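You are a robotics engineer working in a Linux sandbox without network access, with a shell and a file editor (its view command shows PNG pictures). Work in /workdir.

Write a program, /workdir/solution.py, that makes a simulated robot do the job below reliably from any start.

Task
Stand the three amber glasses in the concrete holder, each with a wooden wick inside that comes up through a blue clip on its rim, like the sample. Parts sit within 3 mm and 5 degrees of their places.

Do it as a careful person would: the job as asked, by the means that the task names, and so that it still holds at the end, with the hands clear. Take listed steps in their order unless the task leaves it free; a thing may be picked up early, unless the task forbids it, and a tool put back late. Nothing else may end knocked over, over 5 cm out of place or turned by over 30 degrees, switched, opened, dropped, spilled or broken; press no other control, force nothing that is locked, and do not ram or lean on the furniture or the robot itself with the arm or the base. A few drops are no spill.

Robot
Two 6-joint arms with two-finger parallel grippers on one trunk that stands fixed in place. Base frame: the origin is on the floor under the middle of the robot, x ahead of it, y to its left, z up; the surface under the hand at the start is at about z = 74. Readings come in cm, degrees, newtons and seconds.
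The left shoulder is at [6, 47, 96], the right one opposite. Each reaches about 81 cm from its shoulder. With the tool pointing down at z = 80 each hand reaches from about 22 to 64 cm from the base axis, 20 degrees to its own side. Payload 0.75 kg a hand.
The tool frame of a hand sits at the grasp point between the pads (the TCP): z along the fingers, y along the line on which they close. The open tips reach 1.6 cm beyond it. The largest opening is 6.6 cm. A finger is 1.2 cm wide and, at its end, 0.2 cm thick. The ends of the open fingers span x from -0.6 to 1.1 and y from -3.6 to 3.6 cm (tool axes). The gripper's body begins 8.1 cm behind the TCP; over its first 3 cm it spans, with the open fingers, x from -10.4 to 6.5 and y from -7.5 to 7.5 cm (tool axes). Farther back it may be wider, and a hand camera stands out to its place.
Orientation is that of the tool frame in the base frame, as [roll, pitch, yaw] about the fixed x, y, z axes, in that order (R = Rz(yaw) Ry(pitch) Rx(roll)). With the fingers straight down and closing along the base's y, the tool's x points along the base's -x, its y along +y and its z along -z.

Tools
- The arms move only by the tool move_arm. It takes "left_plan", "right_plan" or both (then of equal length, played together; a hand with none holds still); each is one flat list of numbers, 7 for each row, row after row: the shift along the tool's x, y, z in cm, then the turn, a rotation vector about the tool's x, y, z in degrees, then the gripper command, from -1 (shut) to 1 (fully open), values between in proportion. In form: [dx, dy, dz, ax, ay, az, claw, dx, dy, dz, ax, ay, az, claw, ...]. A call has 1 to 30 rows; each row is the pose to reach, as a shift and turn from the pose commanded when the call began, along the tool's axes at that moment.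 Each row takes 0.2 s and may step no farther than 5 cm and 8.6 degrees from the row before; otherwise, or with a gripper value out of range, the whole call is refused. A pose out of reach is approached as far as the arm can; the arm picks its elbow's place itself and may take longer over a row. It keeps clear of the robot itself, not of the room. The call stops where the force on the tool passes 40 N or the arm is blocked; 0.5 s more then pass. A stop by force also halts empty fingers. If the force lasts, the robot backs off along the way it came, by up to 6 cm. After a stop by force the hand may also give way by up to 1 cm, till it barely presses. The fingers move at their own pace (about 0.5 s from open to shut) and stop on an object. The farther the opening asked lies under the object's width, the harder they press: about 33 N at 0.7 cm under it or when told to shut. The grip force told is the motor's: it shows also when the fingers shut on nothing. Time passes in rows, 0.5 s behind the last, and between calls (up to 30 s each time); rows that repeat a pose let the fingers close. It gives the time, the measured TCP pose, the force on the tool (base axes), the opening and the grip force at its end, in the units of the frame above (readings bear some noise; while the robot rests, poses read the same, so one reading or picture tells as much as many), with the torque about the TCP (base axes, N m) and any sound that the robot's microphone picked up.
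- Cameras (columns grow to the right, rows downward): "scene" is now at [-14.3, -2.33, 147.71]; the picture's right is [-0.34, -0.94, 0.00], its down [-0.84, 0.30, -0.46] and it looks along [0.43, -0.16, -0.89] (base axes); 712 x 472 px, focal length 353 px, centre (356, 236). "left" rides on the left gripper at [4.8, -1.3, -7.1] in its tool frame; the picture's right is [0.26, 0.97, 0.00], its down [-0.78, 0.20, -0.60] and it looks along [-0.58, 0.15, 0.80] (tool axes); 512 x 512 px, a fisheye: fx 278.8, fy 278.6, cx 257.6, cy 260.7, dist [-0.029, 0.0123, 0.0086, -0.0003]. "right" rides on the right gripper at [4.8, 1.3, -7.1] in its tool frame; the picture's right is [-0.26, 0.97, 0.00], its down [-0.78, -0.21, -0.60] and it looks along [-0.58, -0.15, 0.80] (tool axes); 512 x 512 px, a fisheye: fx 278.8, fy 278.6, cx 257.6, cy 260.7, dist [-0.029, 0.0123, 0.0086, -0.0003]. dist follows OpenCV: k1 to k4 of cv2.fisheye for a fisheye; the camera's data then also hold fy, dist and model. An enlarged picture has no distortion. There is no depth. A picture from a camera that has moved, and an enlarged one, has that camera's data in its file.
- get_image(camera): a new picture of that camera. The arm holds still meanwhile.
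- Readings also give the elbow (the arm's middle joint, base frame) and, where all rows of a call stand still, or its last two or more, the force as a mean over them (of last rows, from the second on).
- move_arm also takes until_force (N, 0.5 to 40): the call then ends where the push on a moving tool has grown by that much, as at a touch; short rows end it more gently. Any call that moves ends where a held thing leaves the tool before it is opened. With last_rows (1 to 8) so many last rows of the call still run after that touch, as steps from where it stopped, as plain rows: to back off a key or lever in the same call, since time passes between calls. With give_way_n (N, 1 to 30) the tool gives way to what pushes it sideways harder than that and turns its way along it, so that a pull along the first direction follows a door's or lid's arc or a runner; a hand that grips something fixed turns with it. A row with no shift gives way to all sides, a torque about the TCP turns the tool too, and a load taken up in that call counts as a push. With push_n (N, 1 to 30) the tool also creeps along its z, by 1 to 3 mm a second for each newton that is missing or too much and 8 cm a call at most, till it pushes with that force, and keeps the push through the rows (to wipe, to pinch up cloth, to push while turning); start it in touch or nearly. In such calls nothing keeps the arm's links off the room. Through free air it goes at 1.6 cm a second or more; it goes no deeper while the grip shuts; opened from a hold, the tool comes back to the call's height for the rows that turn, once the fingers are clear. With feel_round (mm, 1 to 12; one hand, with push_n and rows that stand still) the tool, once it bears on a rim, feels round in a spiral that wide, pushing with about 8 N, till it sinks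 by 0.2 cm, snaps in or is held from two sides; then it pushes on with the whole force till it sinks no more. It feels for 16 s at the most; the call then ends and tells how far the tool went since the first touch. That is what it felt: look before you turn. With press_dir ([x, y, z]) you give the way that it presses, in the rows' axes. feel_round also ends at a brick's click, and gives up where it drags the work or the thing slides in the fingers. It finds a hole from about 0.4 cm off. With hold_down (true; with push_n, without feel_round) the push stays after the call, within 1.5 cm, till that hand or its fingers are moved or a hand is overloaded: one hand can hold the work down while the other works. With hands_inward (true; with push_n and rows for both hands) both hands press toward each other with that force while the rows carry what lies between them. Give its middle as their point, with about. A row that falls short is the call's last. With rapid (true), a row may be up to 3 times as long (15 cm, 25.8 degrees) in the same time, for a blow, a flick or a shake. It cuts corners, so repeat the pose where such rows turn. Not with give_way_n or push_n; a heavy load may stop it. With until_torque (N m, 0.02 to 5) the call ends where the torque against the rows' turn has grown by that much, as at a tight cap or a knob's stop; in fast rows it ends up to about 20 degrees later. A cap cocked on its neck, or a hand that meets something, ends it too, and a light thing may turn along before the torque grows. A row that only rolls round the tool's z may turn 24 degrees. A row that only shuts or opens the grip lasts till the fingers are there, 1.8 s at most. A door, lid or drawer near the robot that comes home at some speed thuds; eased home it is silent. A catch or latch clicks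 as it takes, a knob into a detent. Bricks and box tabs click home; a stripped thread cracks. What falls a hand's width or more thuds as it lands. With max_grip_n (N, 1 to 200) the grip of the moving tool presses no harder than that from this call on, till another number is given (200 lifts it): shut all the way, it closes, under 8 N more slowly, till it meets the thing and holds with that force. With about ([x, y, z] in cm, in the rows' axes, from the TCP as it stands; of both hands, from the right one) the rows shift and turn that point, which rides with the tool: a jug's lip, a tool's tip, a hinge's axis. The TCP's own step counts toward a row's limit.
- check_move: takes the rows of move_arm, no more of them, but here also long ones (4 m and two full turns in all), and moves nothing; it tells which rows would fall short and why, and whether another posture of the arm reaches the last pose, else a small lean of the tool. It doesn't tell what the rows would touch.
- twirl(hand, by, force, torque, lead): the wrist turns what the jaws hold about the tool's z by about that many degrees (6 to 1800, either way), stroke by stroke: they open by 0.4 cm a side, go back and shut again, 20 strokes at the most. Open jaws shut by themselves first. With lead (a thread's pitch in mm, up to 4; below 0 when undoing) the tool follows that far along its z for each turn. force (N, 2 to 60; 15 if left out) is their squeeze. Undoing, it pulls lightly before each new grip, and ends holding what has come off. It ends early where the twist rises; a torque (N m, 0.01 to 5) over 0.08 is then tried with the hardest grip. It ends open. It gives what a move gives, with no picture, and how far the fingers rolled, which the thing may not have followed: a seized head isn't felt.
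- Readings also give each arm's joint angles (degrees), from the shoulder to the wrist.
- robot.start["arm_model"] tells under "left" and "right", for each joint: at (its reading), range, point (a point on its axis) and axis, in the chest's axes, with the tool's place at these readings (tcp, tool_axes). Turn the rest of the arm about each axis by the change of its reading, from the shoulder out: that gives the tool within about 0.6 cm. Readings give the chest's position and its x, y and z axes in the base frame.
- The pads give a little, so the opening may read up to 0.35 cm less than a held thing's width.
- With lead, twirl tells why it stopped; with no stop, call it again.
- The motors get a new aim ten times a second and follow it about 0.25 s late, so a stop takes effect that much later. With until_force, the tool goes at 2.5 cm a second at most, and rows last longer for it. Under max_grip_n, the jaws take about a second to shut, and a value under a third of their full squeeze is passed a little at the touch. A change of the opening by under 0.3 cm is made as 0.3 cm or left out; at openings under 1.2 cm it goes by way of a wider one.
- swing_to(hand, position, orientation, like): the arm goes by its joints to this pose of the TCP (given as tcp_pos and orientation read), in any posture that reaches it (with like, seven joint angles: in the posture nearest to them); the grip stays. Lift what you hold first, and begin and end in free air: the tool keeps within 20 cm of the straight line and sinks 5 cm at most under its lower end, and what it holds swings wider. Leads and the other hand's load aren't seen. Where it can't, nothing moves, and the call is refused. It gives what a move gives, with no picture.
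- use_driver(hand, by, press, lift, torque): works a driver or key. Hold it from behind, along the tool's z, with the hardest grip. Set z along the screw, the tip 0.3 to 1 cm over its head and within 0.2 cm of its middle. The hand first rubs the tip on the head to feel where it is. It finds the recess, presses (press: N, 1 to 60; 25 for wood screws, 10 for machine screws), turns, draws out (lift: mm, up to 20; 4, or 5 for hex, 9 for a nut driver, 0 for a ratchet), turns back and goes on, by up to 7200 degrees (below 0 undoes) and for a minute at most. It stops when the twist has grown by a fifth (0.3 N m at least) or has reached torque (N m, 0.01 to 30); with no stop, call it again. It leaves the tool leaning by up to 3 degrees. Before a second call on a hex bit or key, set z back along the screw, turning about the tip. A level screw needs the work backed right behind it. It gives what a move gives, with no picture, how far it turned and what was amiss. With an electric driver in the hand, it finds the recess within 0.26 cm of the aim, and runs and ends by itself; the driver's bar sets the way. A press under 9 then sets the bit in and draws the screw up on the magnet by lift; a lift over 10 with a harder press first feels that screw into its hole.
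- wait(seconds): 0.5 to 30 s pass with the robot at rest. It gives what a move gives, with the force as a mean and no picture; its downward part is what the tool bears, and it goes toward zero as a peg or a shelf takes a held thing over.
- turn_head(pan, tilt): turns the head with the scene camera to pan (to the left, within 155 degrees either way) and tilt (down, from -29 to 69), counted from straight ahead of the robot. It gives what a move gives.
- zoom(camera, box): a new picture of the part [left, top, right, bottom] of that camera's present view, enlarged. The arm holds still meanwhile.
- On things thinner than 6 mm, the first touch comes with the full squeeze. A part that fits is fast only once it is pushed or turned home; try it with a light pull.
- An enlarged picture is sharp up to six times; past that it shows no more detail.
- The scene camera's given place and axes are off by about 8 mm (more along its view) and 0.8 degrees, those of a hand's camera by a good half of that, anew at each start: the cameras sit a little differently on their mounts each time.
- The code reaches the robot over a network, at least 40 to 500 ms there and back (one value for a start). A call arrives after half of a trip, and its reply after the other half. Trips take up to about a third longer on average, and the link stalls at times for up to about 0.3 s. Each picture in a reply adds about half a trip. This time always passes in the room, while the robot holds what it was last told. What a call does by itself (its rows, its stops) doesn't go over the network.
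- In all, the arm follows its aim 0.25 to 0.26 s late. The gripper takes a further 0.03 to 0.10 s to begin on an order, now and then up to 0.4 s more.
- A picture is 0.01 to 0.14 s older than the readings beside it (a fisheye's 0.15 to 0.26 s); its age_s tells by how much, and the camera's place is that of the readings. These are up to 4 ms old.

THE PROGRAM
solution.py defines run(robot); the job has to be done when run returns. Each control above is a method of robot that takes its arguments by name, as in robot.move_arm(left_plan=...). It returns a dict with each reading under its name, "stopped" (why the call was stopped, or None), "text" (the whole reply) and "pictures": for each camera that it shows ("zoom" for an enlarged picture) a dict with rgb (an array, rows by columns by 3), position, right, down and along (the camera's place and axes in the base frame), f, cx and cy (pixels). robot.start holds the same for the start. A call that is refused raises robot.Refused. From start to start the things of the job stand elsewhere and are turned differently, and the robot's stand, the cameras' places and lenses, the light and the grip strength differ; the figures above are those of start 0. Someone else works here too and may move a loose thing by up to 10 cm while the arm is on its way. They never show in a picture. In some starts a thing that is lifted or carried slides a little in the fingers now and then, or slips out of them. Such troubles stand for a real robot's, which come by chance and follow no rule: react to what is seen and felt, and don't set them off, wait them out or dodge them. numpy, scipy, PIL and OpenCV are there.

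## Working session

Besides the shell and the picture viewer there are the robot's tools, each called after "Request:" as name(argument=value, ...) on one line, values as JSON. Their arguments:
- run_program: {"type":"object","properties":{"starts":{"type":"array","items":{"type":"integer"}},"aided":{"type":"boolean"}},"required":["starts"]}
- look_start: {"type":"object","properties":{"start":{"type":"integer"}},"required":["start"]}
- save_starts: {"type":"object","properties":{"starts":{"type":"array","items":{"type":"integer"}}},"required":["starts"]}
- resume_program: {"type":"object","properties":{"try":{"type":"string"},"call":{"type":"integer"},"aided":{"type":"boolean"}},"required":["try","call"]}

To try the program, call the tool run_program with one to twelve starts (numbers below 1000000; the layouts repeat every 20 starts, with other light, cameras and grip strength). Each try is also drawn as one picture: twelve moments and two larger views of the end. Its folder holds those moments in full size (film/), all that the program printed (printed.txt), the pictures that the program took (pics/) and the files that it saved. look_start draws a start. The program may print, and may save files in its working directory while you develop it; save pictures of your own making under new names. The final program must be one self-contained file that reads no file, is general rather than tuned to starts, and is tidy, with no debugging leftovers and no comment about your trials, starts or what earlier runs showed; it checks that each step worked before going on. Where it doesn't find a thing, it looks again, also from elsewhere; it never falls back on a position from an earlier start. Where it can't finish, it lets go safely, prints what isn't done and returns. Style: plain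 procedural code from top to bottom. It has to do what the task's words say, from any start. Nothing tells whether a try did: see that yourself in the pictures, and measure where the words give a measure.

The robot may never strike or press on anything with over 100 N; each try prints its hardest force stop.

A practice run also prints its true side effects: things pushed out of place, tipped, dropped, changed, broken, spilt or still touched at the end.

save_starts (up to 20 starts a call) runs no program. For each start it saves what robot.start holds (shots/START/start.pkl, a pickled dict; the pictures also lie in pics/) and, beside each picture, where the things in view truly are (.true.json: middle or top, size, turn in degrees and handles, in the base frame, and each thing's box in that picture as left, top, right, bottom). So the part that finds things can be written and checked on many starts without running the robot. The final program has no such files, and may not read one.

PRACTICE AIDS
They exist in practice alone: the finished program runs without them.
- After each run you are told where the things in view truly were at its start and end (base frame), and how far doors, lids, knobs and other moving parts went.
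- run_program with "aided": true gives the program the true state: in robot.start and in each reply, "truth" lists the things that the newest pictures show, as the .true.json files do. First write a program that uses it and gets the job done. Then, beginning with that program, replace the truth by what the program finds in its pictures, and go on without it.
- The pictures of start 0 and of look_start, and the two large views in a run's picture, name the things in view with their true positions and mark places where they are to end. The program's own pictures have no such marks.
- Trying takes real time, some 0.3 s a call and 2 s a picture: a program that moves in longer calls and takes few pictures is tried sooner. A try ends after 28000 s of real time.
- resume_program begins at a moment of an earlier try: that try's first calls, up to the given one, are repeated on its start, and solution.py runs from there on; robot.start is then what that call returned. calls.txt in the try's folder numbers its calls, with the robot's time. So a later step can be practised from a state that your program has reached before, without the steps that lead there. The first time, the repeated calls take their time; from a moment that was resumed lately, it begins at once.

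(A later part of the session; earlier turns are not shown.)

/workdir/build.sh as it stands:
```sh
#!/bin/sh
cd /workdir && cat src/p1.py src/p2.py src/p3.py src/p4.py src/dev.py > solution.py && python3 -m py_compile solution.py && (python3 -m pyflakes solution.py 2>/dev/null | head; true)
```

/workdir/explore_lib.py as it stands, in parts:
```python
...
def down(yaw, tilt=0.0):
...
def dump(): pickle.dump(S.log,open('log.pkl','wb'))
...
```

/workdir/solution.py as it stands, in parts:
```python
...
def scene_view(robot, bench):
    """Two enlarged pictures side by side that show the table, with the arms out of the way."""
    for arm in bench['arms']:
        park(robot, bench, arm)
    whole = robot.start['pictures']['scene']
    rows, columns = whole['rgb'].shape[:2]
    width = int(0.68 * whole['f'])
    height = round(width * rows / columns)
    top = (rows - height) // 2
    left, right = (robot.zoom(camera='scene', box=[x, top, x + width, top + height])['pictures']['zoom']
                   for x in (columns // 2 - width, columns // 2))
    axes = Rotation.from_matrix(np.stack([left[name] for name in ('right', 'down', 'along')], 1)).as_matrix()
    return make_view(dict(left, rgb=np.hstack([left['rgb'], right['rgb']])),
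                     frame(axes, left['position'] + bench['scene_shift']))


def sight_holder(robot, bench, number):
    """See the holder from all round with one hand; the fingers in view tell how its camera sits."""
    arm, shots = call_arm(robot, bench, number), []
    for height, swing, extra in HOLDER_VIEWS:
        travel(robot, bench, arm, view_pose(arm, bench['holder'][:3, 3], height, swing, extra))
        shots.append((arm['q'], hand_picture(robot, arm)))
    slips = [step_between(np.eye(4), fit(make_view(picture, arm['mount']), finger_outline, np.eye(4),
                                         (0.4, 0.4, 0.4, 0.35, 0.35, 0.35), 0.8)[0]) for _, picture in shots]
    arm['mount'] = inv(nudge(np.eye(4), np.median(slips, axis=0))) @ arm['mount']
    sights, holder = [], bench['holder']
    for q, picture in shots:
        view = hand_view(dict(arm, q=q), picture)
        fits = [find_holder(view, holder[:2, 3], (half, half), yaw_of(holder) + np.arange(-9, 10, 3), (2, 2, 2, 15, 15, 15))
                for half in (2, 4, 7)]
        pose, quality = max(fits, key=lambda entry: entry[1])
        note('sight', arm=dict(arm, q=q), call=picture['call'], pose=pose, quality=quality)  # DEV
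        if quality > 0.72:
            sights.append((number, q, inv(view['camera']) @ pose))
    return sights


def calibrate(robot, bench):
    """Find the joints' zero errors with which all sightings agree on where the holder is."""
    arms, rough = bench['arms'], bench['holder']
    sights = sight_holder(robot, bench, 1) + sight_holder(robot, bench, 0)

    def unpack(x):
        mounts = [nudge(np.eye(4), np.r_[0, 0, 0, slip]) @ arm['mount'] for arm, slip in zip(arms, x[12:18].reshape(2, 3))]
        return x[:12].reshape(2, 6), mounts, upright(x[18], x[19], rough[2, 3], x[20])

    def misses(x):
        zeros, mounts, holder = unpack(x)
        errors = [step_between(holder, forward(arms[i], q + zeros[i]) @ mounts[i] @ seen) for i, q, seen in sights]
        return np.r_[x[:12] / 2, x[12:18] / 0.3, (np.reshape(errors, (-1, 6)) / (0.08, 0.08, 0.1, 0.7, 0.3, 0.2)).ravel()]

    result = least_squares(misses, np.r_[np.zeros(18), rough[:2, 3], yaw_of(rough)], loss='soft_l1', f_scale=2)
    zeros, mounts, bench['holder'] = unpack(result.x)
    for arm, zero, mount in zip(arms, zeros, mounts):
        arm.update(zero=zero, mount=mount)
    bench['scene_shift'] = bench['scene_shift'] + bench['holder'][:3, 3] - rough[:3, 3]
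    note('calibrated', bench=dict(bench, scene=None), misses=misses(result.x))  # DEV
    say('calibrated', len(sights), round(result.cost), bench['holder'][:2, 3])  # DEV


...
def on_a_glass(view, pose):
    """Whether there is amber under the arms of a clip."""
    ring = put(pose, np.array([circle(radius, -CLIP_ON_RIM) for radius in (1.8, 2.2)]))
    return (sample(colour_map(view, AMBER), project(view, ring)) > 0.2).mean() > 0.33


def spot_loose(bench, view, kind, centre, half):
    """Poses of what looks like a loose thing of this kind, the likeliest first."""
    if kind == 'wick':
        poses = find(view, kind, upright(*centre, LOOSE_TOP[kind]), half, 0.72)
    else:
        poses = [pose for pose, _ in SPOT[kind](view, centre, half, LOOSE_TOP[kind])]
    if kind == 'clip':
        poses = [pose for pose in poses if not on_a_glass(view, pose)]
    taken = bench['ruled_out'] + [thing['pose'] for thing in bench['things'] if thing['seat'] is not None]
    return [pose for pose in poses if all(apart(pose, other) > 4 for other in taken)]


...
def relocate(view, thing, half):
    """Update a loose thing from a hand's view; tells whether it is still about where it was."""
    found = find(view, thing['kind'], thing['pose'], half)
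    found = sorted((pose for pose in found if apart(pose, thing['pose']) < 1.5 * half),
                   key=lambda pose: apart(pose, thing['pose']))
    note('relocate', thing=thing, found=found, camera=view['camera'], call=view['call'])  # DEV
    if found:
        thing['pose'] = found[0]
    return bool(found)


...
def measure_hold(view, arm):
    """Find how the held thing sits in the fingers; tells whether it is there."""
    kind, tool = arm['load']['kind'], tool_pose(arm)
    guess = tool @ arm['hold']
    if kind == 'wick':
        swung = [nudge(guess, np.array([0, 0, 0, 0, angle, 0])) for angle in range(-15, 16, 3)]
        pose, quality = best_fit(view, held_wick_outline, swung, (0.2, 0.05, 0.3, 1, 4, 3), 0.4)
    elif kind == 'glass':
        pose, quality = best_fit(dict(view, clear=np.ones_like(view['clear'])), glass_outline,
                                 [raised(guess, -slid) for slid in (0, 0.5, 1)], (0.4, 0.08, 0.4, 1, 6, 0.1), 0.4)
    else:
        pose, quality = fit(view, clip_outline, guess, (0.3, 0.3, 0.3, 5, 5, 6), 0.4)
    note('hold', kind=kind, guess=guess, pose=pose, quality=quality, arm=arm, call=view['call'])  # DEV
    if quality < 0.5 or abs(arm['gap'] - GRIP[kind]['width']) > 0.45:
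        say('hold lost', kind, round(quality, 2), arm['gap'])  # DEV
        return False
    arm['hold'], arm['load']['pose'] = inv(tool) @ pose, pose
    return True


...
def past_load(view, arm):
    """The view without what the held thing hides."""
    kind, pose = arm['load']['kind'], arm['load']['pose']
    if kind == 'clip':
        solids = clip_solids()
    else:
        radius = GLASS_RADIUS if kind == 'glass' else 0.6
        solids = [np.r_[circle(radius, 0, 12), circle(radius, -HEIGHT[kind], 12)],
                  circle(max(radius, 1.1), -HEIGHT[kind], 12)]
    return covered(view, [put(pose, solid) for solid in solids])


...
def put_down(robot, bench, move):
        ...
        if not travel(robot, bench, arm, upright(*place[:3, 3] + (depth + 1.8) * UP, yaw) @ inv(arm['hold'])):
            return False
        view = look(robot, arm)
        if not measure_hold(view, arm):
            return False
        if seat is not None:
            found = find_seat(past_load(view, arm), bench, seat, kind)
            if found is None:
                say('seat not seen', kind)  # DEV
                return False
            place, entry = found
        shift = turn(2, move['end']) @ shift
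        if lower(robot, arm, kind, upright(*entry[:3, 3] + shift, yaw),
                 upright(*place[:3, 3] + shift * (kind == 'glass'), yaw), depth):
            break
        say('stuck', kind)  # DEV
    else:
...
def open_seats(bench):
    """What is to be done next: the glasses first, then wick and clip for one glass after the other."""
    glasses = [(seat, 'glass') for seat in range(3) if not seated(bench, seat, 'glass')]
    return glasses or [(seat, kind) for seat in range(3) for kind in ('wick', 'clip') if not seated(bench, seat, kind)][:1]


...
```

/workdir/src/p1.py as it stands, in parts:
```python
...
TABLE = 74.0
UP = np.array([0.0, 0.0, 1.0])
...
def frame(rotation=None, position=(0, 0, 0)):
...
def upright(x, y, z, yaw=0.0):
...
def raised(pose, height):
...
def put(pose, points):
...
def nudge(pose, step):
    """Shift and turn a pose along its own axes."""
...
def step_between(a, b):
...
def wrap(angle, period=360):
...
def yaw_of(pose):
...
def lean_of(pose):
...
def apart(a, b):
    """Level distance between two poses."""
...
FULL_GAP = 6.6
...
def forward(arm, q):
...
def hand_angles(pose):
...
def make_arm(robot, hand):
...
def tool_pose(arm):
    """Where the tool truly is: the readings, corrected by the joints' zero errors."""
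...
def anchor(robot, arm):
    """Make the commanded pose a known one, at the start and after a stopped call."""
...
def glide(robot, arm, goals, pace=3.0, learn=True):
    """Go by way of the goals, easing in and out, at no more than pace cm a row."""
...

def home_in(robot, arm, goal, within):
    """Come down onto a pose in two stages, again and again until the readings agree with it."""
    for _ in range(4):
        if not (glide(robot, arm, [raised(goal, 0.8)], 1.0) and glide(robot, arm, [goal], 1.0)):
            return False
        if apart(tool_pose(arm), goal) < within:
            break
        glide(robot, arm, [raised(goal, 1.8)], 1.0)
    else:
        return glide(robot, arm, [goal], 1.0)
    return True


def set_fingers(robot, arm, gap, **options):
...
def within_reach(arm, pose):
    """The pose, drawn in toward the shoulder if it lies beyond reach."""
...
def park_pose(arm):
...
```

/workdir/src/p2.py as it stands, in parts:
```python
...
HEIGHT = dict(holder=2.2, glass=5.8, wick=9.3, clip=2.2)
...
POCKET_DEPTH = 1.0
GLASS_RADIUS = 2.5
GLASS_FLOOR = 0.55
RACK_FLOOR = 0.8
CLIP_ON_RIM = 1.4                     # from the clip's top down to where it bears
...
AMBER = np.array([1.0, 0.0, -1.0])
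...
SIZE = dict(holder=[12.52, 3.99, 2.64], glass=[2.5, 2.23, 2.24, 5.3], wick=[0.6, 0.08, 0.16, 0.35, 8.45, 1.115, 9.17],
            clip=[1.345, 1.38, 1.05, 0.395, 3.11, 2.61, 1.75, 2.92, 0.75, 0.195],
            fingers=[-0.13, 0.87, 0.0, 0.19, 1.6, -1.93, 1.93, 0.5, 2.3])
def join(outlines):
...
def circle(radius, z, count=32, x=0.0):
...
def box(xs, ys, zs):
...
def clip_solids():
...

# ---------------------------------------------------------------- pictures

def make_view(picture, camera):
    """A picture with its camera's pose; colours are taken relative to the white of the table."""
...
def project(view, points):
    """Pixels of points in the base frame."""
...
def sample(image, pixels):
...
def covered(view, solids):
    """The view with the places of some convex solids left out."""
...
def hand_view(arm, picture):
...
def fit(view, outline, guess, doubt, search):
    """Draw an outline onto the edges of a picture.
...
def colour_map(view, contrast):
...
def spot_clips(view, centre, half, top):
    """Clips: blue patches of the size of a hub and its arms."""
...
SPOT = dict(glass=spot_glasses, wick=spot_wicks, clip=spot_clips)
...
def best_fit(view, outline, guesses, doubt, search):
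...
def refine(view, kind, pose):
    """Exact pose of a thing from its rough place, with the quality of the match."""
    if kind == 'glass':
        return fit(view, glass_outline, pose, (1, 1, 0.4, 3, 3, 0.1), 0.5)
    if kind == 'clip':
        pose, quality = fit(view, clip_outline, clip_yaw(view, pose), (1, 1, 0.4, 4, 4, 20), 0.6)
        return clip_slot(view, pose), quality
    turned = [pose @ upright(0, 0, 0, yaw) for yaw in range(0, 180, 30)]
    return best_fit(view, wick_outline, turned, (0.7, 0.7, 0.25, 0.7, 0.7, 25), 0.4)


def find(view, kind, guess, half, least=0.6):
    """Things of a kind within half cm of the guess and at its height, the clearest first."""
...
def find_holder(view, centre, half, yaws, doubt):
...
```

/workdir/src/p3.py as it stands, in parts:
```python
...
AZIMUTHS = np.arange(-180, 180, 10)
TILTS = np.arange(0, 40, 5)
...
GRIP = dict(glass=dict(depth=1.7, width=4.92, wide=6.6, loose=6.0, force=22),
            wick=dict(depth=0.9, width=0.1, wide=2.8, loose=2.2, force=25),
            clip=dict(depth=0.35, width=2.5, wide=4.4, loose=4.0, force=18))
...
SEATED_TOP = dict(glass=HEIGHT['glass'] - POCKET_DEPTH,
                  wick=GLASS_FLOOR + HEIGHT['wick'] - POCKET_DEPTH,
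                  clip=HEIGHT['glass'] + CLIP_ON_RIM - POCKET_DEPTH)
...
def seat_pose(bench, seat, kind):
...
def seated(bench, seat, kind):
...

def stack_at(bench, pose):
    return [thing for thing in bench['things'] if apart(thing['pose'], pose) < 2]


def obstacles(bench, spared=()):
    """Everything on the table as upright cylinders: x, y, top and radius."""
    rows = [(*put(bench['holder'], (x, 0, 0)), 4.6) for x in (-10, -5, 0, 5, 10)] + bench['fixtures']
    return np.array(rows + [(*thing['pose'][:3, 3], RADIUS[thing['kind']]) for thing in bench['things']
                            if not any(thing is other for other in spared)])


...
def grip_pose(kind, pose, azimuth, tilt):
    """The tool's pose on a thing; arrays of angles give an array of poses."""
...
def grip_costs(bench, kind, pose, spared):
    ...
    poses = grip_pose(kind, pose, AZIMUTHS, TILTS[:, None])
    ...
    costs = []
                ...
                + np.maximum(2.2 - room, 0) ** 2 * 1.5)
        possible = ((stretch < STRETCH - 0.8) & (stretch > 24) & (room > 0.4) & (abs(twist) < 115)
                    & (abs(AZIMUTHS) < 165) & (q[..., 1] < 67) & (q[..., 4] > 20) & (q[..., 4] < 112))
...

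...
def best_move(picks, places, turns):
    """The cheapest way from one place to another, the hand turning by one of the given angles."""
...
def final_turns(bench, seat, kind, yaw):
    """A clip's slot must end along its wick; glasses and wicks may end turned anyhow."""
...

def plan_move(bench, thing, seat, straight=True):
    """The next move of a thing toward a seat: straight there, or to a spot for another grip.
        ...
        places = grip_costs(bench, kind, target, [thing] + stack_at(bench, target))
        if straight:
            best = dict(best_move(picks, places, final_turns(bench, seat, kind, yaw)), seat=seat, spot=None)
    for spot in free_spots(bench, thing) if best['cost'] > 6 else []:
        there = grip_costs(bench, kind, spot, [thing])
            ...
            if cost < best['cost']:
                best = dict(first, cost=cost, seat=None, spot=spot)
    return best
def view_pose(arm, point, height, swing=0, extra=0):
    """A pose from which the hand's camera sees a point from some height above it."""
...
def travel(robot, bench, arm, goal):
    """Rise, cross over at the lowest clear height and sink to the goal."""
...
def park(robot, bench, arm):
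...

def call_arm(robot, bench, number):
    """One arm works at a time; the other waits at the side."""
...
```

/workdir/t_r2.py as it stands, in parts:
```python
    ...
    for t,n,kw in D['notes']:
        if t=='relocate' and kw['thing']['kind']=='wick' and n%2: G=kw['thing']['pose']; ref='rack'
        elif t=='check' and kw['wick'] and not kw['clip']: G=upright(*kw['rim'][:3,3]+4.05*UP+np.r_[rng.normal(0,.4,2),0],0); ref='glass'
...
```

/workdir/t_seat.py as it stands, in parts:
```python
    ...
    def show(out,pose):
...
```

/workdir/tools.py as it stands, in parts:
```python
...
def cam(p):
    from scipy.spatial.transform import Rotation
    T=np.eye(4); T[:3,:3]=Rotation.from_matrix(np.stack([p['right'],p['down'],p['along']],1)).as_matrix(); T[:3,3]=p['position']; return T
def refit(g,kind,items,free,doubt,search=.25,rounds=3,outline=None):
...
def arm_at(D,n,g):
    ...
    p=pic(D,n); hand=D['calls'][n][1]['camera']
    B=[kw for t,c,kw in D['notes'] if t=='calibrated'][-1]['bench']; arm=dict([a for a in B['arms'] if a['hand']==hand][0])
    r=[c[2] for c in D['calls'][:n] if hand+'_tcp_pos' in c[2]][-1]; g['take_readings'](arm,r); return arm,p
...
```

```bash
cd /workdir && mkdir -p old/v1 && cp src/*.py old/v1/ && python3 - <<'E'
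import re
def sub(path,a,b):
    s=open(path).read(); assert s.count(a)==1,(path,a,s.count(a)); open(path,'w').write(s.replace(a,b))
sub('src/p2.py',"(0.7, 0.7, 0.25, 0.7, 0.7, 25), 0.4)","(0.7, 0.7, 0.25, 0.7, 0.7, 25), 0.2)")
sub('src/p1.py','''def home_in(robot, arm, goal, within):
    """Come down onto a pose in two stages, again and again until the readings agree with it."""
    for _ in range(4):
        if not (glide(robot, arm, [raised(goal, 0.8)], 1.0) and glide(robot, arm, [goal], 1.0)):
            return False
        if apart(tool_pose(arm), goal) < within:
            break
        glide(robot, arm, [raised(goal, 1.8)], 1.0)
    else:
        return glide(robot, arm, [goal], 1.0)
    return True
''','''def home_in(robot, arm, goal, within, tip=np.eye(4)):
    """Come down onto a pose in two stages, again and again until the readings put the tip there."""
    for again in range(5):
        heights = (1.8, 0.8, 0) if again else (0.8, 0)
        if not all(glide(robot, arm, [raised(goal, height)], 1.0) for height in heights):
            return False
        if apart(tool_pose(arm) @ tip, goal @ tip) < within * (1 + again / 4):
            break
    return True
''')
sub('src/p3.py','''        possible = ((stretch''','''        for setback in bench['setbacks']:
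            if setback['kind'] == kind and setback['arm'] is arm and apart(setback['pose'], pose) < 2.5:
                cost += 4 * np.exp(-(wrap(AZIMUTHS - setback['azimuth']) / 25) ** 2
                                   - ((TILTS[:, None] - setback['tilt']) / 15) ** 2)
        possible = ((stretch''')
sub('src/p3.py','''def plan_move(bench, thing, seat, straight=True):''','''def plan_move(bench, thing, seat):''')
sub('src/p3.py','''        if straight:
            best = dict(best_move(picks, places, final_turns(bench, seat, kind, yaw)), seat=seat, spot=None)
''','''        best = dict(best_move(picks, places, final_turns(bench, seat, kind, yaw)), seat=seat, place=target)
''')
sub('src/p3.py',"seat=None, spot=spot)","seat=None, place=spot)")
sub('src/p3.py','''def stack_at(bench, pose):''','''def on_holder(bench, pose):
    return all(abs(put(inv(bench['holder']), pose[:3, 3])[:2]) < SIZE['holder'][:2])


def stack_at(bench, pose):''')
s=open('src/p3.py').read()
s+='''

def aim_camera(robot, bench, point, height, swing=0, extra=0, arm=None):
    """Bring an empty hand, the nearer one unless told which, to where its camera sees a point."""
    empty = [other for other in bench['arms'] if not other['load']]
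    arm = call_arm(robot, bench, arm or min(empty, key=lambda other: norm(point - other['shoulder'])))
    if arm['claw'] < 1:
        set_fingers(robot, arm, FULL_GAP)
    travel(robot, bench, arm, view_pose(arm, point, height, swing, extra))
    return arm
'''
a=s.index('def call_arm'); b=s.index('def aim_camera')
s=s[:a]+'''def call_arm(robot, bench, arm):
    """One arm works at a time; the other waits at the side."""
    for other in bench['arms']:
        if other is not arm:
            park(robot, bench, other)
    return arm


'''+s[b:]
open('src/p3.py','w').write(s)
E
cat > src/p4.py <<'E'


# ---------------------------------------------------------------- taking stock

LOOSE_TOP = dict(glass=TABLE + HEIGHT['glass'], wick=TABLE + RACK_FLOOR + HEIGHT['wick'], clip=TABLE + HEIGHT['clip'])
FLAT = (2, 2, 0.01, 0.01, 0.01, 5)
HOLDER_VIEWS = ((22, 0, 0), (21, 50, 0), (19, 20, 20), (26, -25, 15), (21, -50, 0))
SWINGS = (0, 40, -40)


def hand_picture(robot, arm):
    return robot.get_image(camera=arm['hand'])['pictures'][arm['hand']]


def look(robot, arm):
    return hand_view(arm, hand_picture(robot, arm))


def scene_view(robot, bench):
    """Two enlarged pictures side by side that show the table, with the arms out of the way."""
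    for arm in bench['arms']:
        park(robot, bench, arm)
    whole = robot.start['pictures']['scene']
    rows, columns = whole['rgb'].shape[:2]
    width = int(0.68 * whole['f'])
    height = round(width * rows / columns)
    top = (rows - height) // 2
    left, right = (robot.zoom(camera='scene', box=[x, top, x + width, top + height])['pictures']['zoom']
                   for x in (columns // 2 - width, columns // 2))
    axes = Rotation.from_matrix(np.stack([left[name] for name in ('right', 'down', 'along')], 1)).as_matrix()
    return make_view(dict(left, rgb=np.hstack([left['rgb'], right['rgb']])),
                     frame(axes, left['position'] + bench['scene_shift']))


def sight_holder(robot, bench, arm):
    """See the holder from all round with one hand; the fingers in view tell how its camera sits."""
    shots = []
    for height, swing, extra in HOLDER_VIEWS:
        aim_camera(robot, bench, bench['holder'][:3, 3], height, swing, extra, arm)
        shots.append((arm['q'], hand_picture(robot, arm)))
    slips = [step_between(np.eye(4), fit(make_view(picture, arm['mount']), finger_outline, np.eye(4),
                                         (0.4, 0.4, 0.4, 0.35, 0.35, 0.35), 0.8)[0]) for _, picture in shots]
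    arm['mount'] = inv(nudge(np.eye(4), np.median(slips, axis=0))) @ arm['mount']
    sights, holder = [], bench['holder']
    for q, picture in shots:
        view = hand_view(dict(arm, q=q), picture)
        fits = [find_holder(view, holder[:2, 3], (half, half), yaw_of(holder) + np.arange(-9, 10, 3), (2, 2, 2, 15, 15, 15))
                for half in (2, 4, 7)]
        pose, quality = max(fits, key=lambda entry: entry[1])
        note('sight', arm=dict(arm, q=q), call=picture['call'], pose=pose, quality=quality)  # DEV
        if quality > 0.72:
            sights.append((q, inv(view['camera']) @ pose))
    return sights


def calibrate(robot, bench):
    """Find the joints' zero errors with which all sightings agree on where the holder is."""
    arms, rough = bench['arms'], bench['holder']
    sights = [(i, *sight) for i in (1, 0) for sight in sight_holder(robot, bench, arms[i])]

    def unpack(x):
        mounts = [nudge(np.eye(4), np.r_[0, 0, 0, slip]) @ arm['mount'] for arm, slip in zip(arms, x[12:18].reshape(2, 3))]
        return x[:12].reshape(2, 6), mounts, upright(x[18], x[19], rough[2, 3], x[20])

    def misses(x):
        zeros, mounts, holder = unpack(x)
        errors = [step_between(holder, forward(arms[i], q + zeros[i]) @ mounts[i] @ seen) for i, q, seen in sights]
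        return np.r_[x[:12] / 2, x[12:18] / 0.3, (np.reshape(errors, (-1, 6)) / (0.08, 0.08, 0.1, 0.7, 0.3, 0.2)).ravel()]

    result = least_squares(misses, np.r_[np.zeros(18), rough[:2, 3], yaw_of(rough)], loss='soft_l1', f_scale=2)
    agreeing = [i for (i, _, _), miss in zip(sights, result.fun[18:].reshape(-1, 6)) if norm(miss) < 6]
    say('calibrated', len(sights), len(agreeing), round(result.cost))  # DEV
    if min(agreeing.count(0), agreeing.count(1)) < 3:
        return False
    zeros, mounts, bench['holder'] = unpack(result.x)
    for arm, zero, mount in zip(arms, zeros, mounts):
        arm.update(zero=zero, mount=mount)
    bench['scene_shift'] = bench['holder'][:3, 3] - rough[:3, 3]
    note('calibrated', bench=dict(bench, scene=None), misses=misses(result.x))  # DEV
    return True


def move_holder(bench, pose):
    change = pose @ inv(bench['holder'])
    for thing in bench['things']:
        if on_holder(bench, thing['pose']):
            thing['pose'] = change @ thing['pose']
    bench['holder'] = pose


def follow_holder(robot, bench):
    """If the holder has been moved, find it anew, first with the head's camera and then from near."""
    old, ends = bench['holder'], box((-12, 12), (0,), (0,))
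    rough, quality = find_holder(bench['scene'], old[:2, 3], (12, 12), yaw_of(old) + np.arange(-45, 46, 5), FLAT)
    note('holder', quality=quality, shift=norm(put(rough, ends) - put(old, ends), axis=1).max())  # DEV
    if quality < 0.35 or norm(put(rough, ends) - put(old, ends), axis=1).max() < 1:
        return
    say('holder moved', rough[:2, 3])  # DEV
    move_holder(bench, rough)
    view = look(robot, aim_camera(robot, bench, rough[:3, 3], 22))
    exact, quality = find_holder(view, rough[:2, 3], (2, 2), yaw_of(rough) + np.arange(-6, 7, 3), FLAT)
    if quality > 0.4:
        move_holder(bench, exact)


def on_a_glass(view, pose):
    """Whether there is amber under the arms of a clip."""
    ring = put(pose, np.array([circle(radius, -CLIP_ON_RIM) for radius in (1.8, 2.2)]))
    return (sample(colour_map(view, AMBER), project(view, ring)) > 0.2).mean() > 0.33


def table_area(bench):
    return (bench['holder'][0, 3] - 4, 2), (19, 55)


def mark_sample(bench):
    """The sample is the glass that has a clip on it already; it is left alone."""
    for pose, _ in spot_clips(bench['scene'], *table_area(bench), TABLE + 8.4):
        if on_a_glass(bench['scene'], pose):
            bench['samples'].append(pose)
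            bench['fixtures'] += [(*pose[:2, 3], TABLE + 11.2, 3.3), (*pose[:2, 3], TABLE + 1.5, 8)]


def times_missed(bench, kind, pose):
    """How often a hand's camera has failed to find such a thing here."""
    return sum(missed == kind and apart(place, pose) < 2.5 for missed, place in bench['misses'])


def spot_loose(view, kind, centre, half):
    """Poses of what looks like a loose thing of this kind, the likeliest first."""
    if kind == 'wick':
        return find(view, kind, upright(*centre, LOOSE_TOP[kind]), half, 0.72)
    poses = [pose for pose, _ in SPOT[kind](view, centre, half, LOOSE_TOP[kind])]
    return [pose for pose in poses if kind == 'glass' or not on_a_glass(view, pose)]


def add_loose(bench, view, centre, half, before=()):
    """Fill up the list of things from a view; a thing that was known before keeps its exact pose."""
    for kind in GRIP:
        alike = [thing for thing in bench['things'] if thing['kind'] == kind]
        for pose in spot_loose(view, kind, centre, half) if len(alike) < 3 else []:
            if (len(alike) == 3 or on_holder(bench, pose) or times_missed(bench, kind, pose) >= len(SWINGS)
                    or any(apart(pose, other) < 4 for other in bench['samples'])
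                    or any(apart(pose, other['pose']) < 2.5 for other in alike)):
                continue
            known = [thing for thing in before if thing['kind'] == kind and apart(thing['pose'], pose) < 2]
            alike.append(known[0] if known else dict(kind=kind, pose=pose, seat=None))
            bench['things'].append(alike[-1])
            if kind == 'wick' and not known:
                bench['fixtures'].append((*pose[:2, 3], TABLE + 1.8, 3.2))


def survey(robot, bench):
    """List the things on the table anew from the head's camera."""
    bench['scene'] = scene_view(robot, bench)
    follow_holder(robot, bench)
    before = bench['things']
    bench['things'] = [thing for thing in before
                       if thing['seat'] is not None or any(arm['load'] is thing for arm in bench['arms'])
                       or on_holder(bench, thing['pose']) and times_missed(bench, thing['kind'], thing['pose']) < len(SWINGS)]
    add_loose(bench, bench['scene'], *table_area(bench), before)
    note('survey', bench=dict(bench, scene=None))  # DEV
    say('survey', *(sum(t['kind'] == k and t['seat'] is None for t in bench['things']) for k in GRIP), 'sample', len(bench['samples']))  # DEV


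def search_table(robot, bench):
    """Look over the table with the hands' cameras for what the head's camera didn't show."""
    for x, y in ((33, -32), (49, -32), (49, -11), (33, -11), (33, 11), (49, 11), (49, 32), (33, 32)):
        if len(bench['things']) < 3 * len(GRIP):
            add_loose(bench, look(robot, aim_camera(robot, bench, np.array([x, y, TABLE]), 30)), (x, y), (12, 14))


def set_up(robot, bench):
    """Find the holder, calibrate the arms on it and take stock; tells whether that worked."""
    for arm in bench['arms']:
        anchor(robot, arm)
        glide(robot, arm, [park_pose(arm)], 4)
    for pan in (0, 0, 20, -20):
        robot.turn_head(pan=pan, tilt=53)
        bench['holder'], quality = find_holder(scene_view(robot, bench), (45, 0), (20, 30), range(0, 180, 6), FLAT)
        note('holder', quality=quality, shift=0)  # DEV
        if quality > 0.35 and calibrate(robot, bench):
            bench['scene'] = scene_view(robot, bench)
            mark_sample(bench)
            add_loose(bench, bench['scene'], *table_area(bench))
            note('survey', bench=dict(bench, scene=None))  # DEV
            return True
    return False


# ---------------------------------------------------------------- checking

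def sound_parts(view, bench, seat):
    """How many of a seat's things, counted from the glass up, this view shows to sit as they should."""
    glass, wick, clip = (seated(bench, seat, kind) for kind in GRIP)
    note('check', glass=glass, wick=wick, clip=clip, camera=view['camera'], call=view['call'])  # DEV
    if clip:
        hub, hub_quality = fit(view, clip_outline, clip['pose'], (0.4, 0.4, 0.4, 5, 5, 10), 0.5)
        guess = raised(upright(*hub[:3, 3], yaw_of(hub)), SEATED_TOP['wick'] - SEATED_TOP['clip'])
        _, end_quality = fit(view, wick_end_outline, guess, (0.15, 0.1, 0.2, 1, 1, 5), 0.3)
        view = covered(view, [put(hub, solid) for solid in clip_solids()])
    rim, quality = fit(view, glass_outline, glass['pose'], (0.4, 0.4, 0.3, 4, 4, 0.1), 0.5)
    sunk = rim[2, 3] - seat_pose(bench, seat, 'glass')[2, 3]
    say(' check', seat, 'rim %.2f lean %.1f z %.2f' % (quality, lean_of(rim), sunk))  # DEV
    if quality < 0.45 or lean_of(rim) > 4.5 or abs(sunk) > 0.6:
        return 0
    if not wick:
        glass['pose'] = upright(*rim[:3, 3])
        return 1
    if not clip:
        guess = upright(*rim[:3, 3] + (SEATED_TOP['wick'] - SEATED_TOP['glass']) * UP, yaw_of(wick['pose']))
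        top, quality = fit(view, wick_outline, guess, (0.3, 0.3, 0.03, 0.3, 0.3, 0.2), 0.2)
        say(' check', seat, 'wick %.2f' % quality, (top - rim)[:2, 3])  # DEV
        if quality > 0.5:
            wick['pose'] = frame(position=(glass['pose'] - rim)[:3, 3]) @ top
        return 1 + (quality > 0.5 and apart(top, rim) < 0.25)
    say(' check', seat, 'clip %.2f end %.2f lean %.1f' % (hub_quality, end_quality, lean_of(hub)), (hub - rim)[:3, 3])  # DEV
    if hub_quality < 0.55 or end_quality < 0.55:
        return 1
    return 2 + (apart(hub, rim) < 0.4 and abs(hub[2, 3] - rim[2, 3] - CLIP_ON_RIM) < 0.3 and lean_of(hub) < 4.5)


def check_seat(robot, bench, seat, arm=None):
    """Look at a seat, from further sides if in doubt. What sits amiss, and all above it, counts as loose."""
    stack = [thing for thing in (seated(bench, seat, kind) for kind in GRIP) if thing]
    sound = sound_parts(look(robot, arm), bench, seat) if arm else 0
    for swing in SWINGS:
        if sound < len(stack):
            view = look(robot, aim_camera(robot, bench, stack[0]['pose'][:3, 3], 15, swing))
            sound = max(sound, sound_parts(view, bench, seat))
    for thing in stack[sound:]:
        say('amiss', seat, thing['kind'])  # DEV
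        thing['seat'] = None
    return sound == len(stack)


def check_seats(robot, bench):
    order = sorted(range(3), key=lambda seat: seat_pose(bench, seat, 'glass')[1, 3])
    return all([check_seat(robot, bench, seat) for seat in order])


# ---------------------------------------------------------------- handling

ENTRY_DEPTH = dict(glass=POCKET_DEPTH, wick=HEIGHT['glass'] - GLASS_FLOOR, clip=SEATED_TOP['wick'] - SEATED_TOP['glass'])


def relocate(view, thing, half):
    """Update a loose thing from a hand's view; tells whether it is still about where it was."""
    found = find(view, thing['kind'], thing['pose'], half)
    found = sorted((pose for pose in found if apart(pose, thing['pose']) < 1.5 * half),
                   key=lambda pose: apart(pose, thing['pose']))
    note('relocate', thing=thing, found=found, camera=view['camera'], call=view['call'])  # DEV
    if found:
        thing['pose'] = found[0]
    return bool(found)


def examine(robot, bench, thing, arm):
    """Look at a thing from near, and from another side after each miss; tells whether it is there."""
    kind, pose = thing['kind'], thing['pose']
    swing = SWINGS[times_missed(bench, kind, pose) % len(SWINGS)]
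    aim_camera(robot, bench, pose[:3, 3] - 0.3 * HEIGHT[kind] * UP, 17, swing, 10, arm)
    if relocate(look(robot, arm), thing, 2.5):
        return True
    say('not seen', kind, pose[:2, 3])  # DEV
    bench['misses'].append((kind, pose))
    return False


def gap_fits(arm, kind):
    return abs(arm['gap'] - GRIP[kind]['width']) < 0.45


def measure_hold(view, arm):
    """Find how the held thing sits in the fingers; tells whether it is there."""
    kind, tool = arm['load']['kind'], tool_pose(arm)
    guess = tool @ arm['hold']
    if kind == 'wick':
        swung = [nudge(guess, np.array([0, 0, 0, 0, angle, 0])) for angle in range(-15, 16, 3)]
        pose, quality = best_fit(view, held_wick_outline, swung, (0.2, 0.05, 0.3, 1, 4, 0.1), 0.4)
    elif kind == 'glass':
        pose, quality = best_fit(dict(view, clear=np.ones_like(view['clear'])), glass_outline,
                                 [raised(guess, -slid) for slid in (0, 0.5, 1)], (0.4, 0.08, 0.4, 1, 6, 0.1), 0.4)
    else:
        pose, quality = fit(view, clip_outline, guess, (0.3, 0.3, 0.3, 5, 5, 6), 0.4)
    note('hold', kind=kind, guess=guess, pose=pose, quality=quality, arm=arm, call=view['call'])  # DEV
    if quality < (0.3 if kind == 'glass' else 0.5) or not gap_fits(arm, kind):
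        say('hold lost', kind, round(quality, 2), arm['gap'])  # DEV
        return False
    arm['hold'], arm['load']['pose'] = inv(tool) @ pose, pose
    return True


def pick(robot, bench, arm, thing, move):
    kind = thing['kind']
    grip, hover = GRIP[kind], GRIP[kind]['depth'] + 2.3
    set_fingers(robot, call_arm(robot, bench, arm), grip['wide'])
    if not (travel(robot, bench, arm, raised(grip_pose(kind, thing['pose'], move['start'], move['tilt']), hover))
            and relocate(look(robot, arm), thing, 1.2)):
        return False
    goal = grip_pose(kind, thing['pose'], move['start'], move['tilt'])
    if not (glide(robot, arm, [raised(goal, hover), raised(goal, 1.8)], 1.0) and home_in(robot, arm, goal, 0.25)):
        return False
    note('at grip', goal=goal, arm=arm)  # DEV
    set_fingers(robot, arm, 0, max_grip_n=grip['force'])
    if not gap_fits(arm, kind):
        return False
    pose = thing['pose'] if kind == 'clip' else upright(*thing['pose'][:3, 3], move['start'])
    arm['load'], arm['hold'] = thing, inv(tool_pose(arm)) @ pose
    arm['hold'][1, 3] = 0
    return glide(robot, arm, [raised(goal, 2.0)], 0.7, learn=False) and measure_hold(look(robot, arm), arm)


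def past_load(view, arm):
    """The view without what the held thing hides."""
    kind, pose = arm['load']['kind'], arm['load']['pose']
    if kind == 'clip':
        solids = clip_solids()
    else:
        radius = GLASS_RADIUS if kind == 'glass' else 0.6
        solids = [np.r_[circle(radius, 0, 12), circle(radius, -HEIGHT[kind], 12)],
                  circle(max(radius, 1.1), -HEIGHT[kind], 12)]
    return covered(view, [put(pose, solid) for solid in solids])


def find_seat(view, bench, seat, kind):
    """Where this view puts the top of a thing that sits in a seat, if it shows the seat."""
    if kind == 'glass':
        others = [put(thing['pose'], np.r_[circle(GLASS_RADIUS, 0, 12), circle(GLASS_RADIUS, -5, 12)])
                  for thing in bench['things'] if thing['seat'] is not None and thing['kind'] == 'glass']
        holder, quality = fit(covered(view, others), holder_outline, bench['holder'], (0.25, 0.25, 0.2, 0.5, 0.4, 0.3), 0.5)
        note('seat', kind=kind, seat=seat, guess=bench['holder'], pose=holder, quality=quality, camera=view['camera'], call=view['call'])  # DEV
        return seat_pose(dict(holder=holder), seat, kind)[:3, 3] if quality > 0.4 else None
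    rim, quality = fit(view, glass_outline, seated(bench, seat, 'glass')['pose'], (0.4, 0.4, 0.3, 0.7, 0.7, 0.1), 0.5)
    note('seat', kind=kind, seat=seat, guess=seated(bench, seat, 'glass')['pose'], pose=rim, quality=quality, camera=view['camera'], call=view['call'])  # DEV
    return rim[:3, 3] + (SEATED_TOP[kind] - SEATED_TOP['glass']) * UP if quality > 0.5 else None


def reach_down(robot, arm, pose, slack):
    """Lower the held thing to a pose; tells whether nothing held it up on the way."""
    goal = pose @ inv(arm['hold'])
    return glide(robot, arm, [goal], 0.5, learn=False) and tool_pose(arm)[2, 3] - goal[2, 3] < slack


def hover(robot, arm, pose, within):
    """Bring the held thing to a pose in free air, minding its lower end."""
    foot = arm['hold'] @ upright(0, 0, -HEIGHT[arm['load']['kind']])
    return home_in(robot, arm, pose @ inv(arm['hold']), within, foot)


def insert(robot, bench, arm, seat, place):
    """Lower the held thing into its seat; tells whether it got all the way."""
    kind = arm['load']['kind']
    entry = raised(place, ENTRY_DEPTH[kind])
    if kind == 'clip':
        entry[:2, 3] += (seated(bench, seat, 'wick')['pose'] - seated(bench, seat, 'glass')['pose'])[:2, 3]
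    if not hover(robot, arm, raised(entry, 0.4), 0.3 if kind == 'wick' else 0.1):
        return False
    note('entry', goal=raised(entry, 0.4) @ inv(arm['hold']), arm=arm)  # DEV
    if kind == 'glass':
        return reach_down(robot, arm, place, 0.65)
    if not (reach_down(robot, arm, raised(entry, -1.3), 0.8) and reach_down(robot, arm, raised(place, 1.8), 0.8)):
        return False
    if kind == 'wick':
        return hover(robot, arm, raised(place, 0.3), 0.07)
    return reach_down(robot, arm, raised(place, -0.4), 0.9)


def put_down(robot, bench, arm, move):
    """Carry the held thing to its seat or spot, lower it, let go and see whether it stands there."""
    thing, seat = arm['load'], move['seat']
    kind = thing['kind']
    yaw = yaw_of(thing['pose']) + move['end'] - hand_angles(tool_pose(arm))[0]
    if kind == 'clip' and seat is not None:
        yaw += wrap(yaw_of(seated(bench, seat, 'wick')['pose']) - yaw, 180)
    place = upright(*move['place'][:3, 3], yaw)
    if not travel(robot, bench, arm, raised(place, 1.8 + (seat is not None) * ENTRY_DEPTH[kind]) @ inv(arm['hold'])):
        return False
    view = look(robot, arm)
    held = measure_hold(view, arm)
    if seat is None:
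        hover(robot, arm, raised(place, 0.5), 0.3)
        reach_down(robot, arm, raised(place, 0.1), 0.65)
    else:
        top = find_seat(past_load(view, arm), bench, seat, kind) if held else None
        if top is None:
            say('seat not seen', kind)  # DEV
            return False
        place = upright(*top, yaw)
        if not insert(robot, bench, arm, seat, place):
            say('stuck', kind)  # DEV
            return False
    note('down', goal=place @ inv(arm['hold']), arm=arm)  # DEV
    set_fingers(robot, arm, GRIP[kind]['loose'])
    thing.update(pose=place, seat=seat)
    arm['load'] = None
    glide(robot, arm, [within_reach(arm, raised(tool_pose(arm), 5.5))], 0.8, learn=False)
    set_fingers(robot, arm, FULL_GAP)
    return relocate(look(robot, arm), thing, 1.5) if seat is None else check_seat(robot, bench, seat, arm)


# ---------------------------------------------------------------- the job

def open_seats(bench):
    """What is to be done next: the glasses first, then wick and clip for one glass after the other."""
    glasses = [(seat, 'glass') for seat in range(3) if not seated(bench, seat, 'glass')]
    return glasses or [(seat, kind) for seat in range(3) for kind in ('wick', 'clip') if not seated(bench, seat, kind)][:1]


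def choose(bench):
    """The hardest of the open seats and the thing that gets there most easily, as move, thing and seat.

    Whatever is on the holder without being seated comes first, from the top down.
    """
    loose = [thing for thing in bench['things'] if thing['seat'] is None]
    astray = sorted((thing for thing in loose if on_holder(bench, thing['pose'])),
                    key=lambda thing: list(GRIP).index(thing['kind']))[-1:]
    options = []
    for seat, kind in open_seats(bench):
        moves = [(plan_move(bench, thing, seat), thing, seat) for thing in astray or loose if thing['kind'] == kind]
        options += sorted((entry for entry in moves if entry[0]['cost'] < np.inf), key=lambda entry: entry[0]['cost'])[:1]
    options = options or [(plan_move(bench, thing, None), thing, None) for thing in astray]
    return max((entry for entry in options if entry[0]['cost'] < np.inf), key=lambda entry: entry[0]['cost'], default=None)


def advance(robot, bench):
    """Move one thing; tells whether that worked. A grip that failed is shunned from then on."""
    choice = choose(bench)
    if choice is None:
        say('nothing to take')  # DEV
        search_table(robot, bench)
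        choice = choose(bench)
    if choice is None or not examine(robot, bench, choice[1], bench['arms'][choice[0]['arm']]):
        return False
    _, thing, seat = choice
    move = plan_move(bench, thing, seat)
    if move['cost'] == np.inf:
        return False
    arm = bench['arms'][move['arm']]
    say(thing['kind'], thing['pose'][:2, 3].round(), arm['hand'], move['tilt'], move['seat'])  # DEV
    setback = dict(kind=thing['kind'], arm=arm, tilt=move['tilt'], pose=thing['pose'], azimuth=move['start'])
    if pick(robot, bench, arm, thing, move):
        if put_down(robot, bench, arm, move):
            return True
        setback.update(pose=move['place'], azimuth=move['end'])
    bench['setbacks'].append(setback)
    return False


def recover(robot, bench):
    """After a step that failed: get clear, take stock, set down what is still held and check the seats."""
    for arm in bench['arms']:
        load = arm['load']
        if load:
            load['pose'] = tool_pose(arm) @ arm['hold']
            if not gap_fits(arm, load['kind']) or load['kind'] == 'wick' and not measure_hold(look(robot, arm), arm):
                say('lost', load['kind'], load['pose'][:3, 3])  # DEV
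                arm['load'] = None
                load['pose'] = upright(*load['pose'][:2, 3], LOOSE_TOP[load['kind']])
                if on_holder(bench, load['pose']):
                    load['pose'][2, 3] = bench['holder'][2, 3] + SEATED_TOP[load['kind']] + 0.5
        if not arm['load'] and arm['claw'] < 1:
            set_fingers(robot, arm, min(arm['gap'] + 2, FULL_GAP))
    survey(robot, bench)
    for arm in bench['arms']:
        if arm['load']:
            arm['load']['pose'] = tool_pose(arm) @ arm['hold']
            move = plan_move(bench, arm['load'], None)
            if move['cost'] < np.inf:
                put_down(robot, bench, arm, move)


def run(robot):
    bench = dict(arms=[make_arm(robot, hand) for hand in ('left', 'right')], things=[], fixtures=[], samples=[],
                 misses=[], setbacks=[], scene_shift=np.zeros(3))
    if not set_up(robot, bench):
        print('Nothing is done: the holder was not found.')
        return
    troubles = 0
    for _ in range(50):
        if not open_seats(bench):
            if check_seats(robot, bench):
                break
        elif any(arm['load'] for arm in bench['arms']) or not advance(robot, bench):
            troubles += 1
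            say('TROUBLE')  # DEV
            recover(robot, bench)
            if troubles > 7:
                break
    for arm in bench['arms']:
        park(robot, bench, arm)
    for seat in range(3):
        for kind in GRIP:
            if not seated(bench, seat, kind):
                print('Not done: the', kind, 'of pocket', seat + 1)
E
cat > src/dev.py <<'E'

# ---------------------------------------------------------------- development harness
import pickle, time, traceback
np.set_printoptions(precision=2, suppress=True, linewidth=170)
DEV = dict(calls=[], notes=[], n=0, truth=None)
class Spy:
    def __init__(s, r):
        s.r = r; s.start = r.start; s.Refused = r.Refused
        DEV['calls'].append(('start', {}, s.strip(r.start))); DEV['truth'] = r.start.get('truth')
    def strip(s, r):
        r = dict(r); r['pictures'] = {k: {a: b for a, b in p.items() if a != 'rgb'} for k, p in r.get('pictures', {}).items()}
        return r
    def __getattr__(s, name):
        def f(**kw):
            r = getattr(s.r, name)(**kw); DEV['n'] += 1
            for p in r.get('pictures', {}).values(): p['call'] = DEV['n']
            if r.get('truth') is not None: DEV['truth'] = r['truth']
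            DEV['calls'].append((name, kw, s.strip(r)))
            return r
        return f
def note(tag, **kw):
    DEV['notes'].append((tag, DEV['n'], pickle.loads(pickle.dumps(kw))))
def say(*a, **k):
    DEV.setdefault('said', []).append(' '.join(map(str, (DEV['n'], *a))))
    if str(a[0]).strip() not in ('check', 'glass', 'wick', 'clip', 'calibrated', 'survey'): print(DEV['n'], *a)
_run = run
def run(robot):
    t = time.process_time()
    try: _run(Spy(robot))
    except Exception: print(traceback.format_exc())
    print('calls', DEV['n'], 'cpu', round(time.process_time() - t))
    pickle.dump(DEV, open('dev.pkl', 'wb'))
E
./build.sh; python3 - <<'E'
from tools import *
for run in ['016_start%d'%i for i in (1,2,3,4,5,6,12,13)]:
    D=load(run); m=[k for t,n,k in D['notes'] if t=='calibrated'][0]['misses']; print(run,np.linalg.norm(m[18:].reshape(-1,6),axis=1).round(1))
E
```

```text
016_start1 [1.7 3.1 1.6 2.8 2.6 1.1 0.8 1.6 1.3]
016_start2 [1.6 2.3 3.1 0.5 1.1 1.2 1.3 1.7 2.7 1.9]
016_start3 [2.3 2.1 2.  3.3 2.1 0.7 0.8 1.2 2.6 2. ]
016_start4 [ 1.6  2.5  3.   1.1  0.9 12.3  0.9  0.9  3.3  3.3]
016_start5 [2.4 2.5 1.8 3.5 1.4 1.3 0.9 1.4 2.4 2.5]
016_start6 [ 1.5  3.   3.   0.6  0.9 11.8  1.9  1.5  4.2  2.2]
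016_start12 [2.6 5.9 3.4 3.1 1.5 3.1 1.4 1.3 2.9 1.8]
016_start13 [1.3 3.2 1.2 0.9 9.9 2.4 1.2 5.1 2.3]
```

```bash
cd /workdir && python3 - <<'E'
s=open('src/p4.py').read()
a='''                put_down(robot, bench, arm, move)


def run'''
assert s.count(a)==1
s=s.replace(a,'''                put_down(robot, bench, arm, move)
    check_seats(robot, bench)


def run''')
open('src/p4.py','w').write(s)
E
./build.sh
```

```text
(no output)
```

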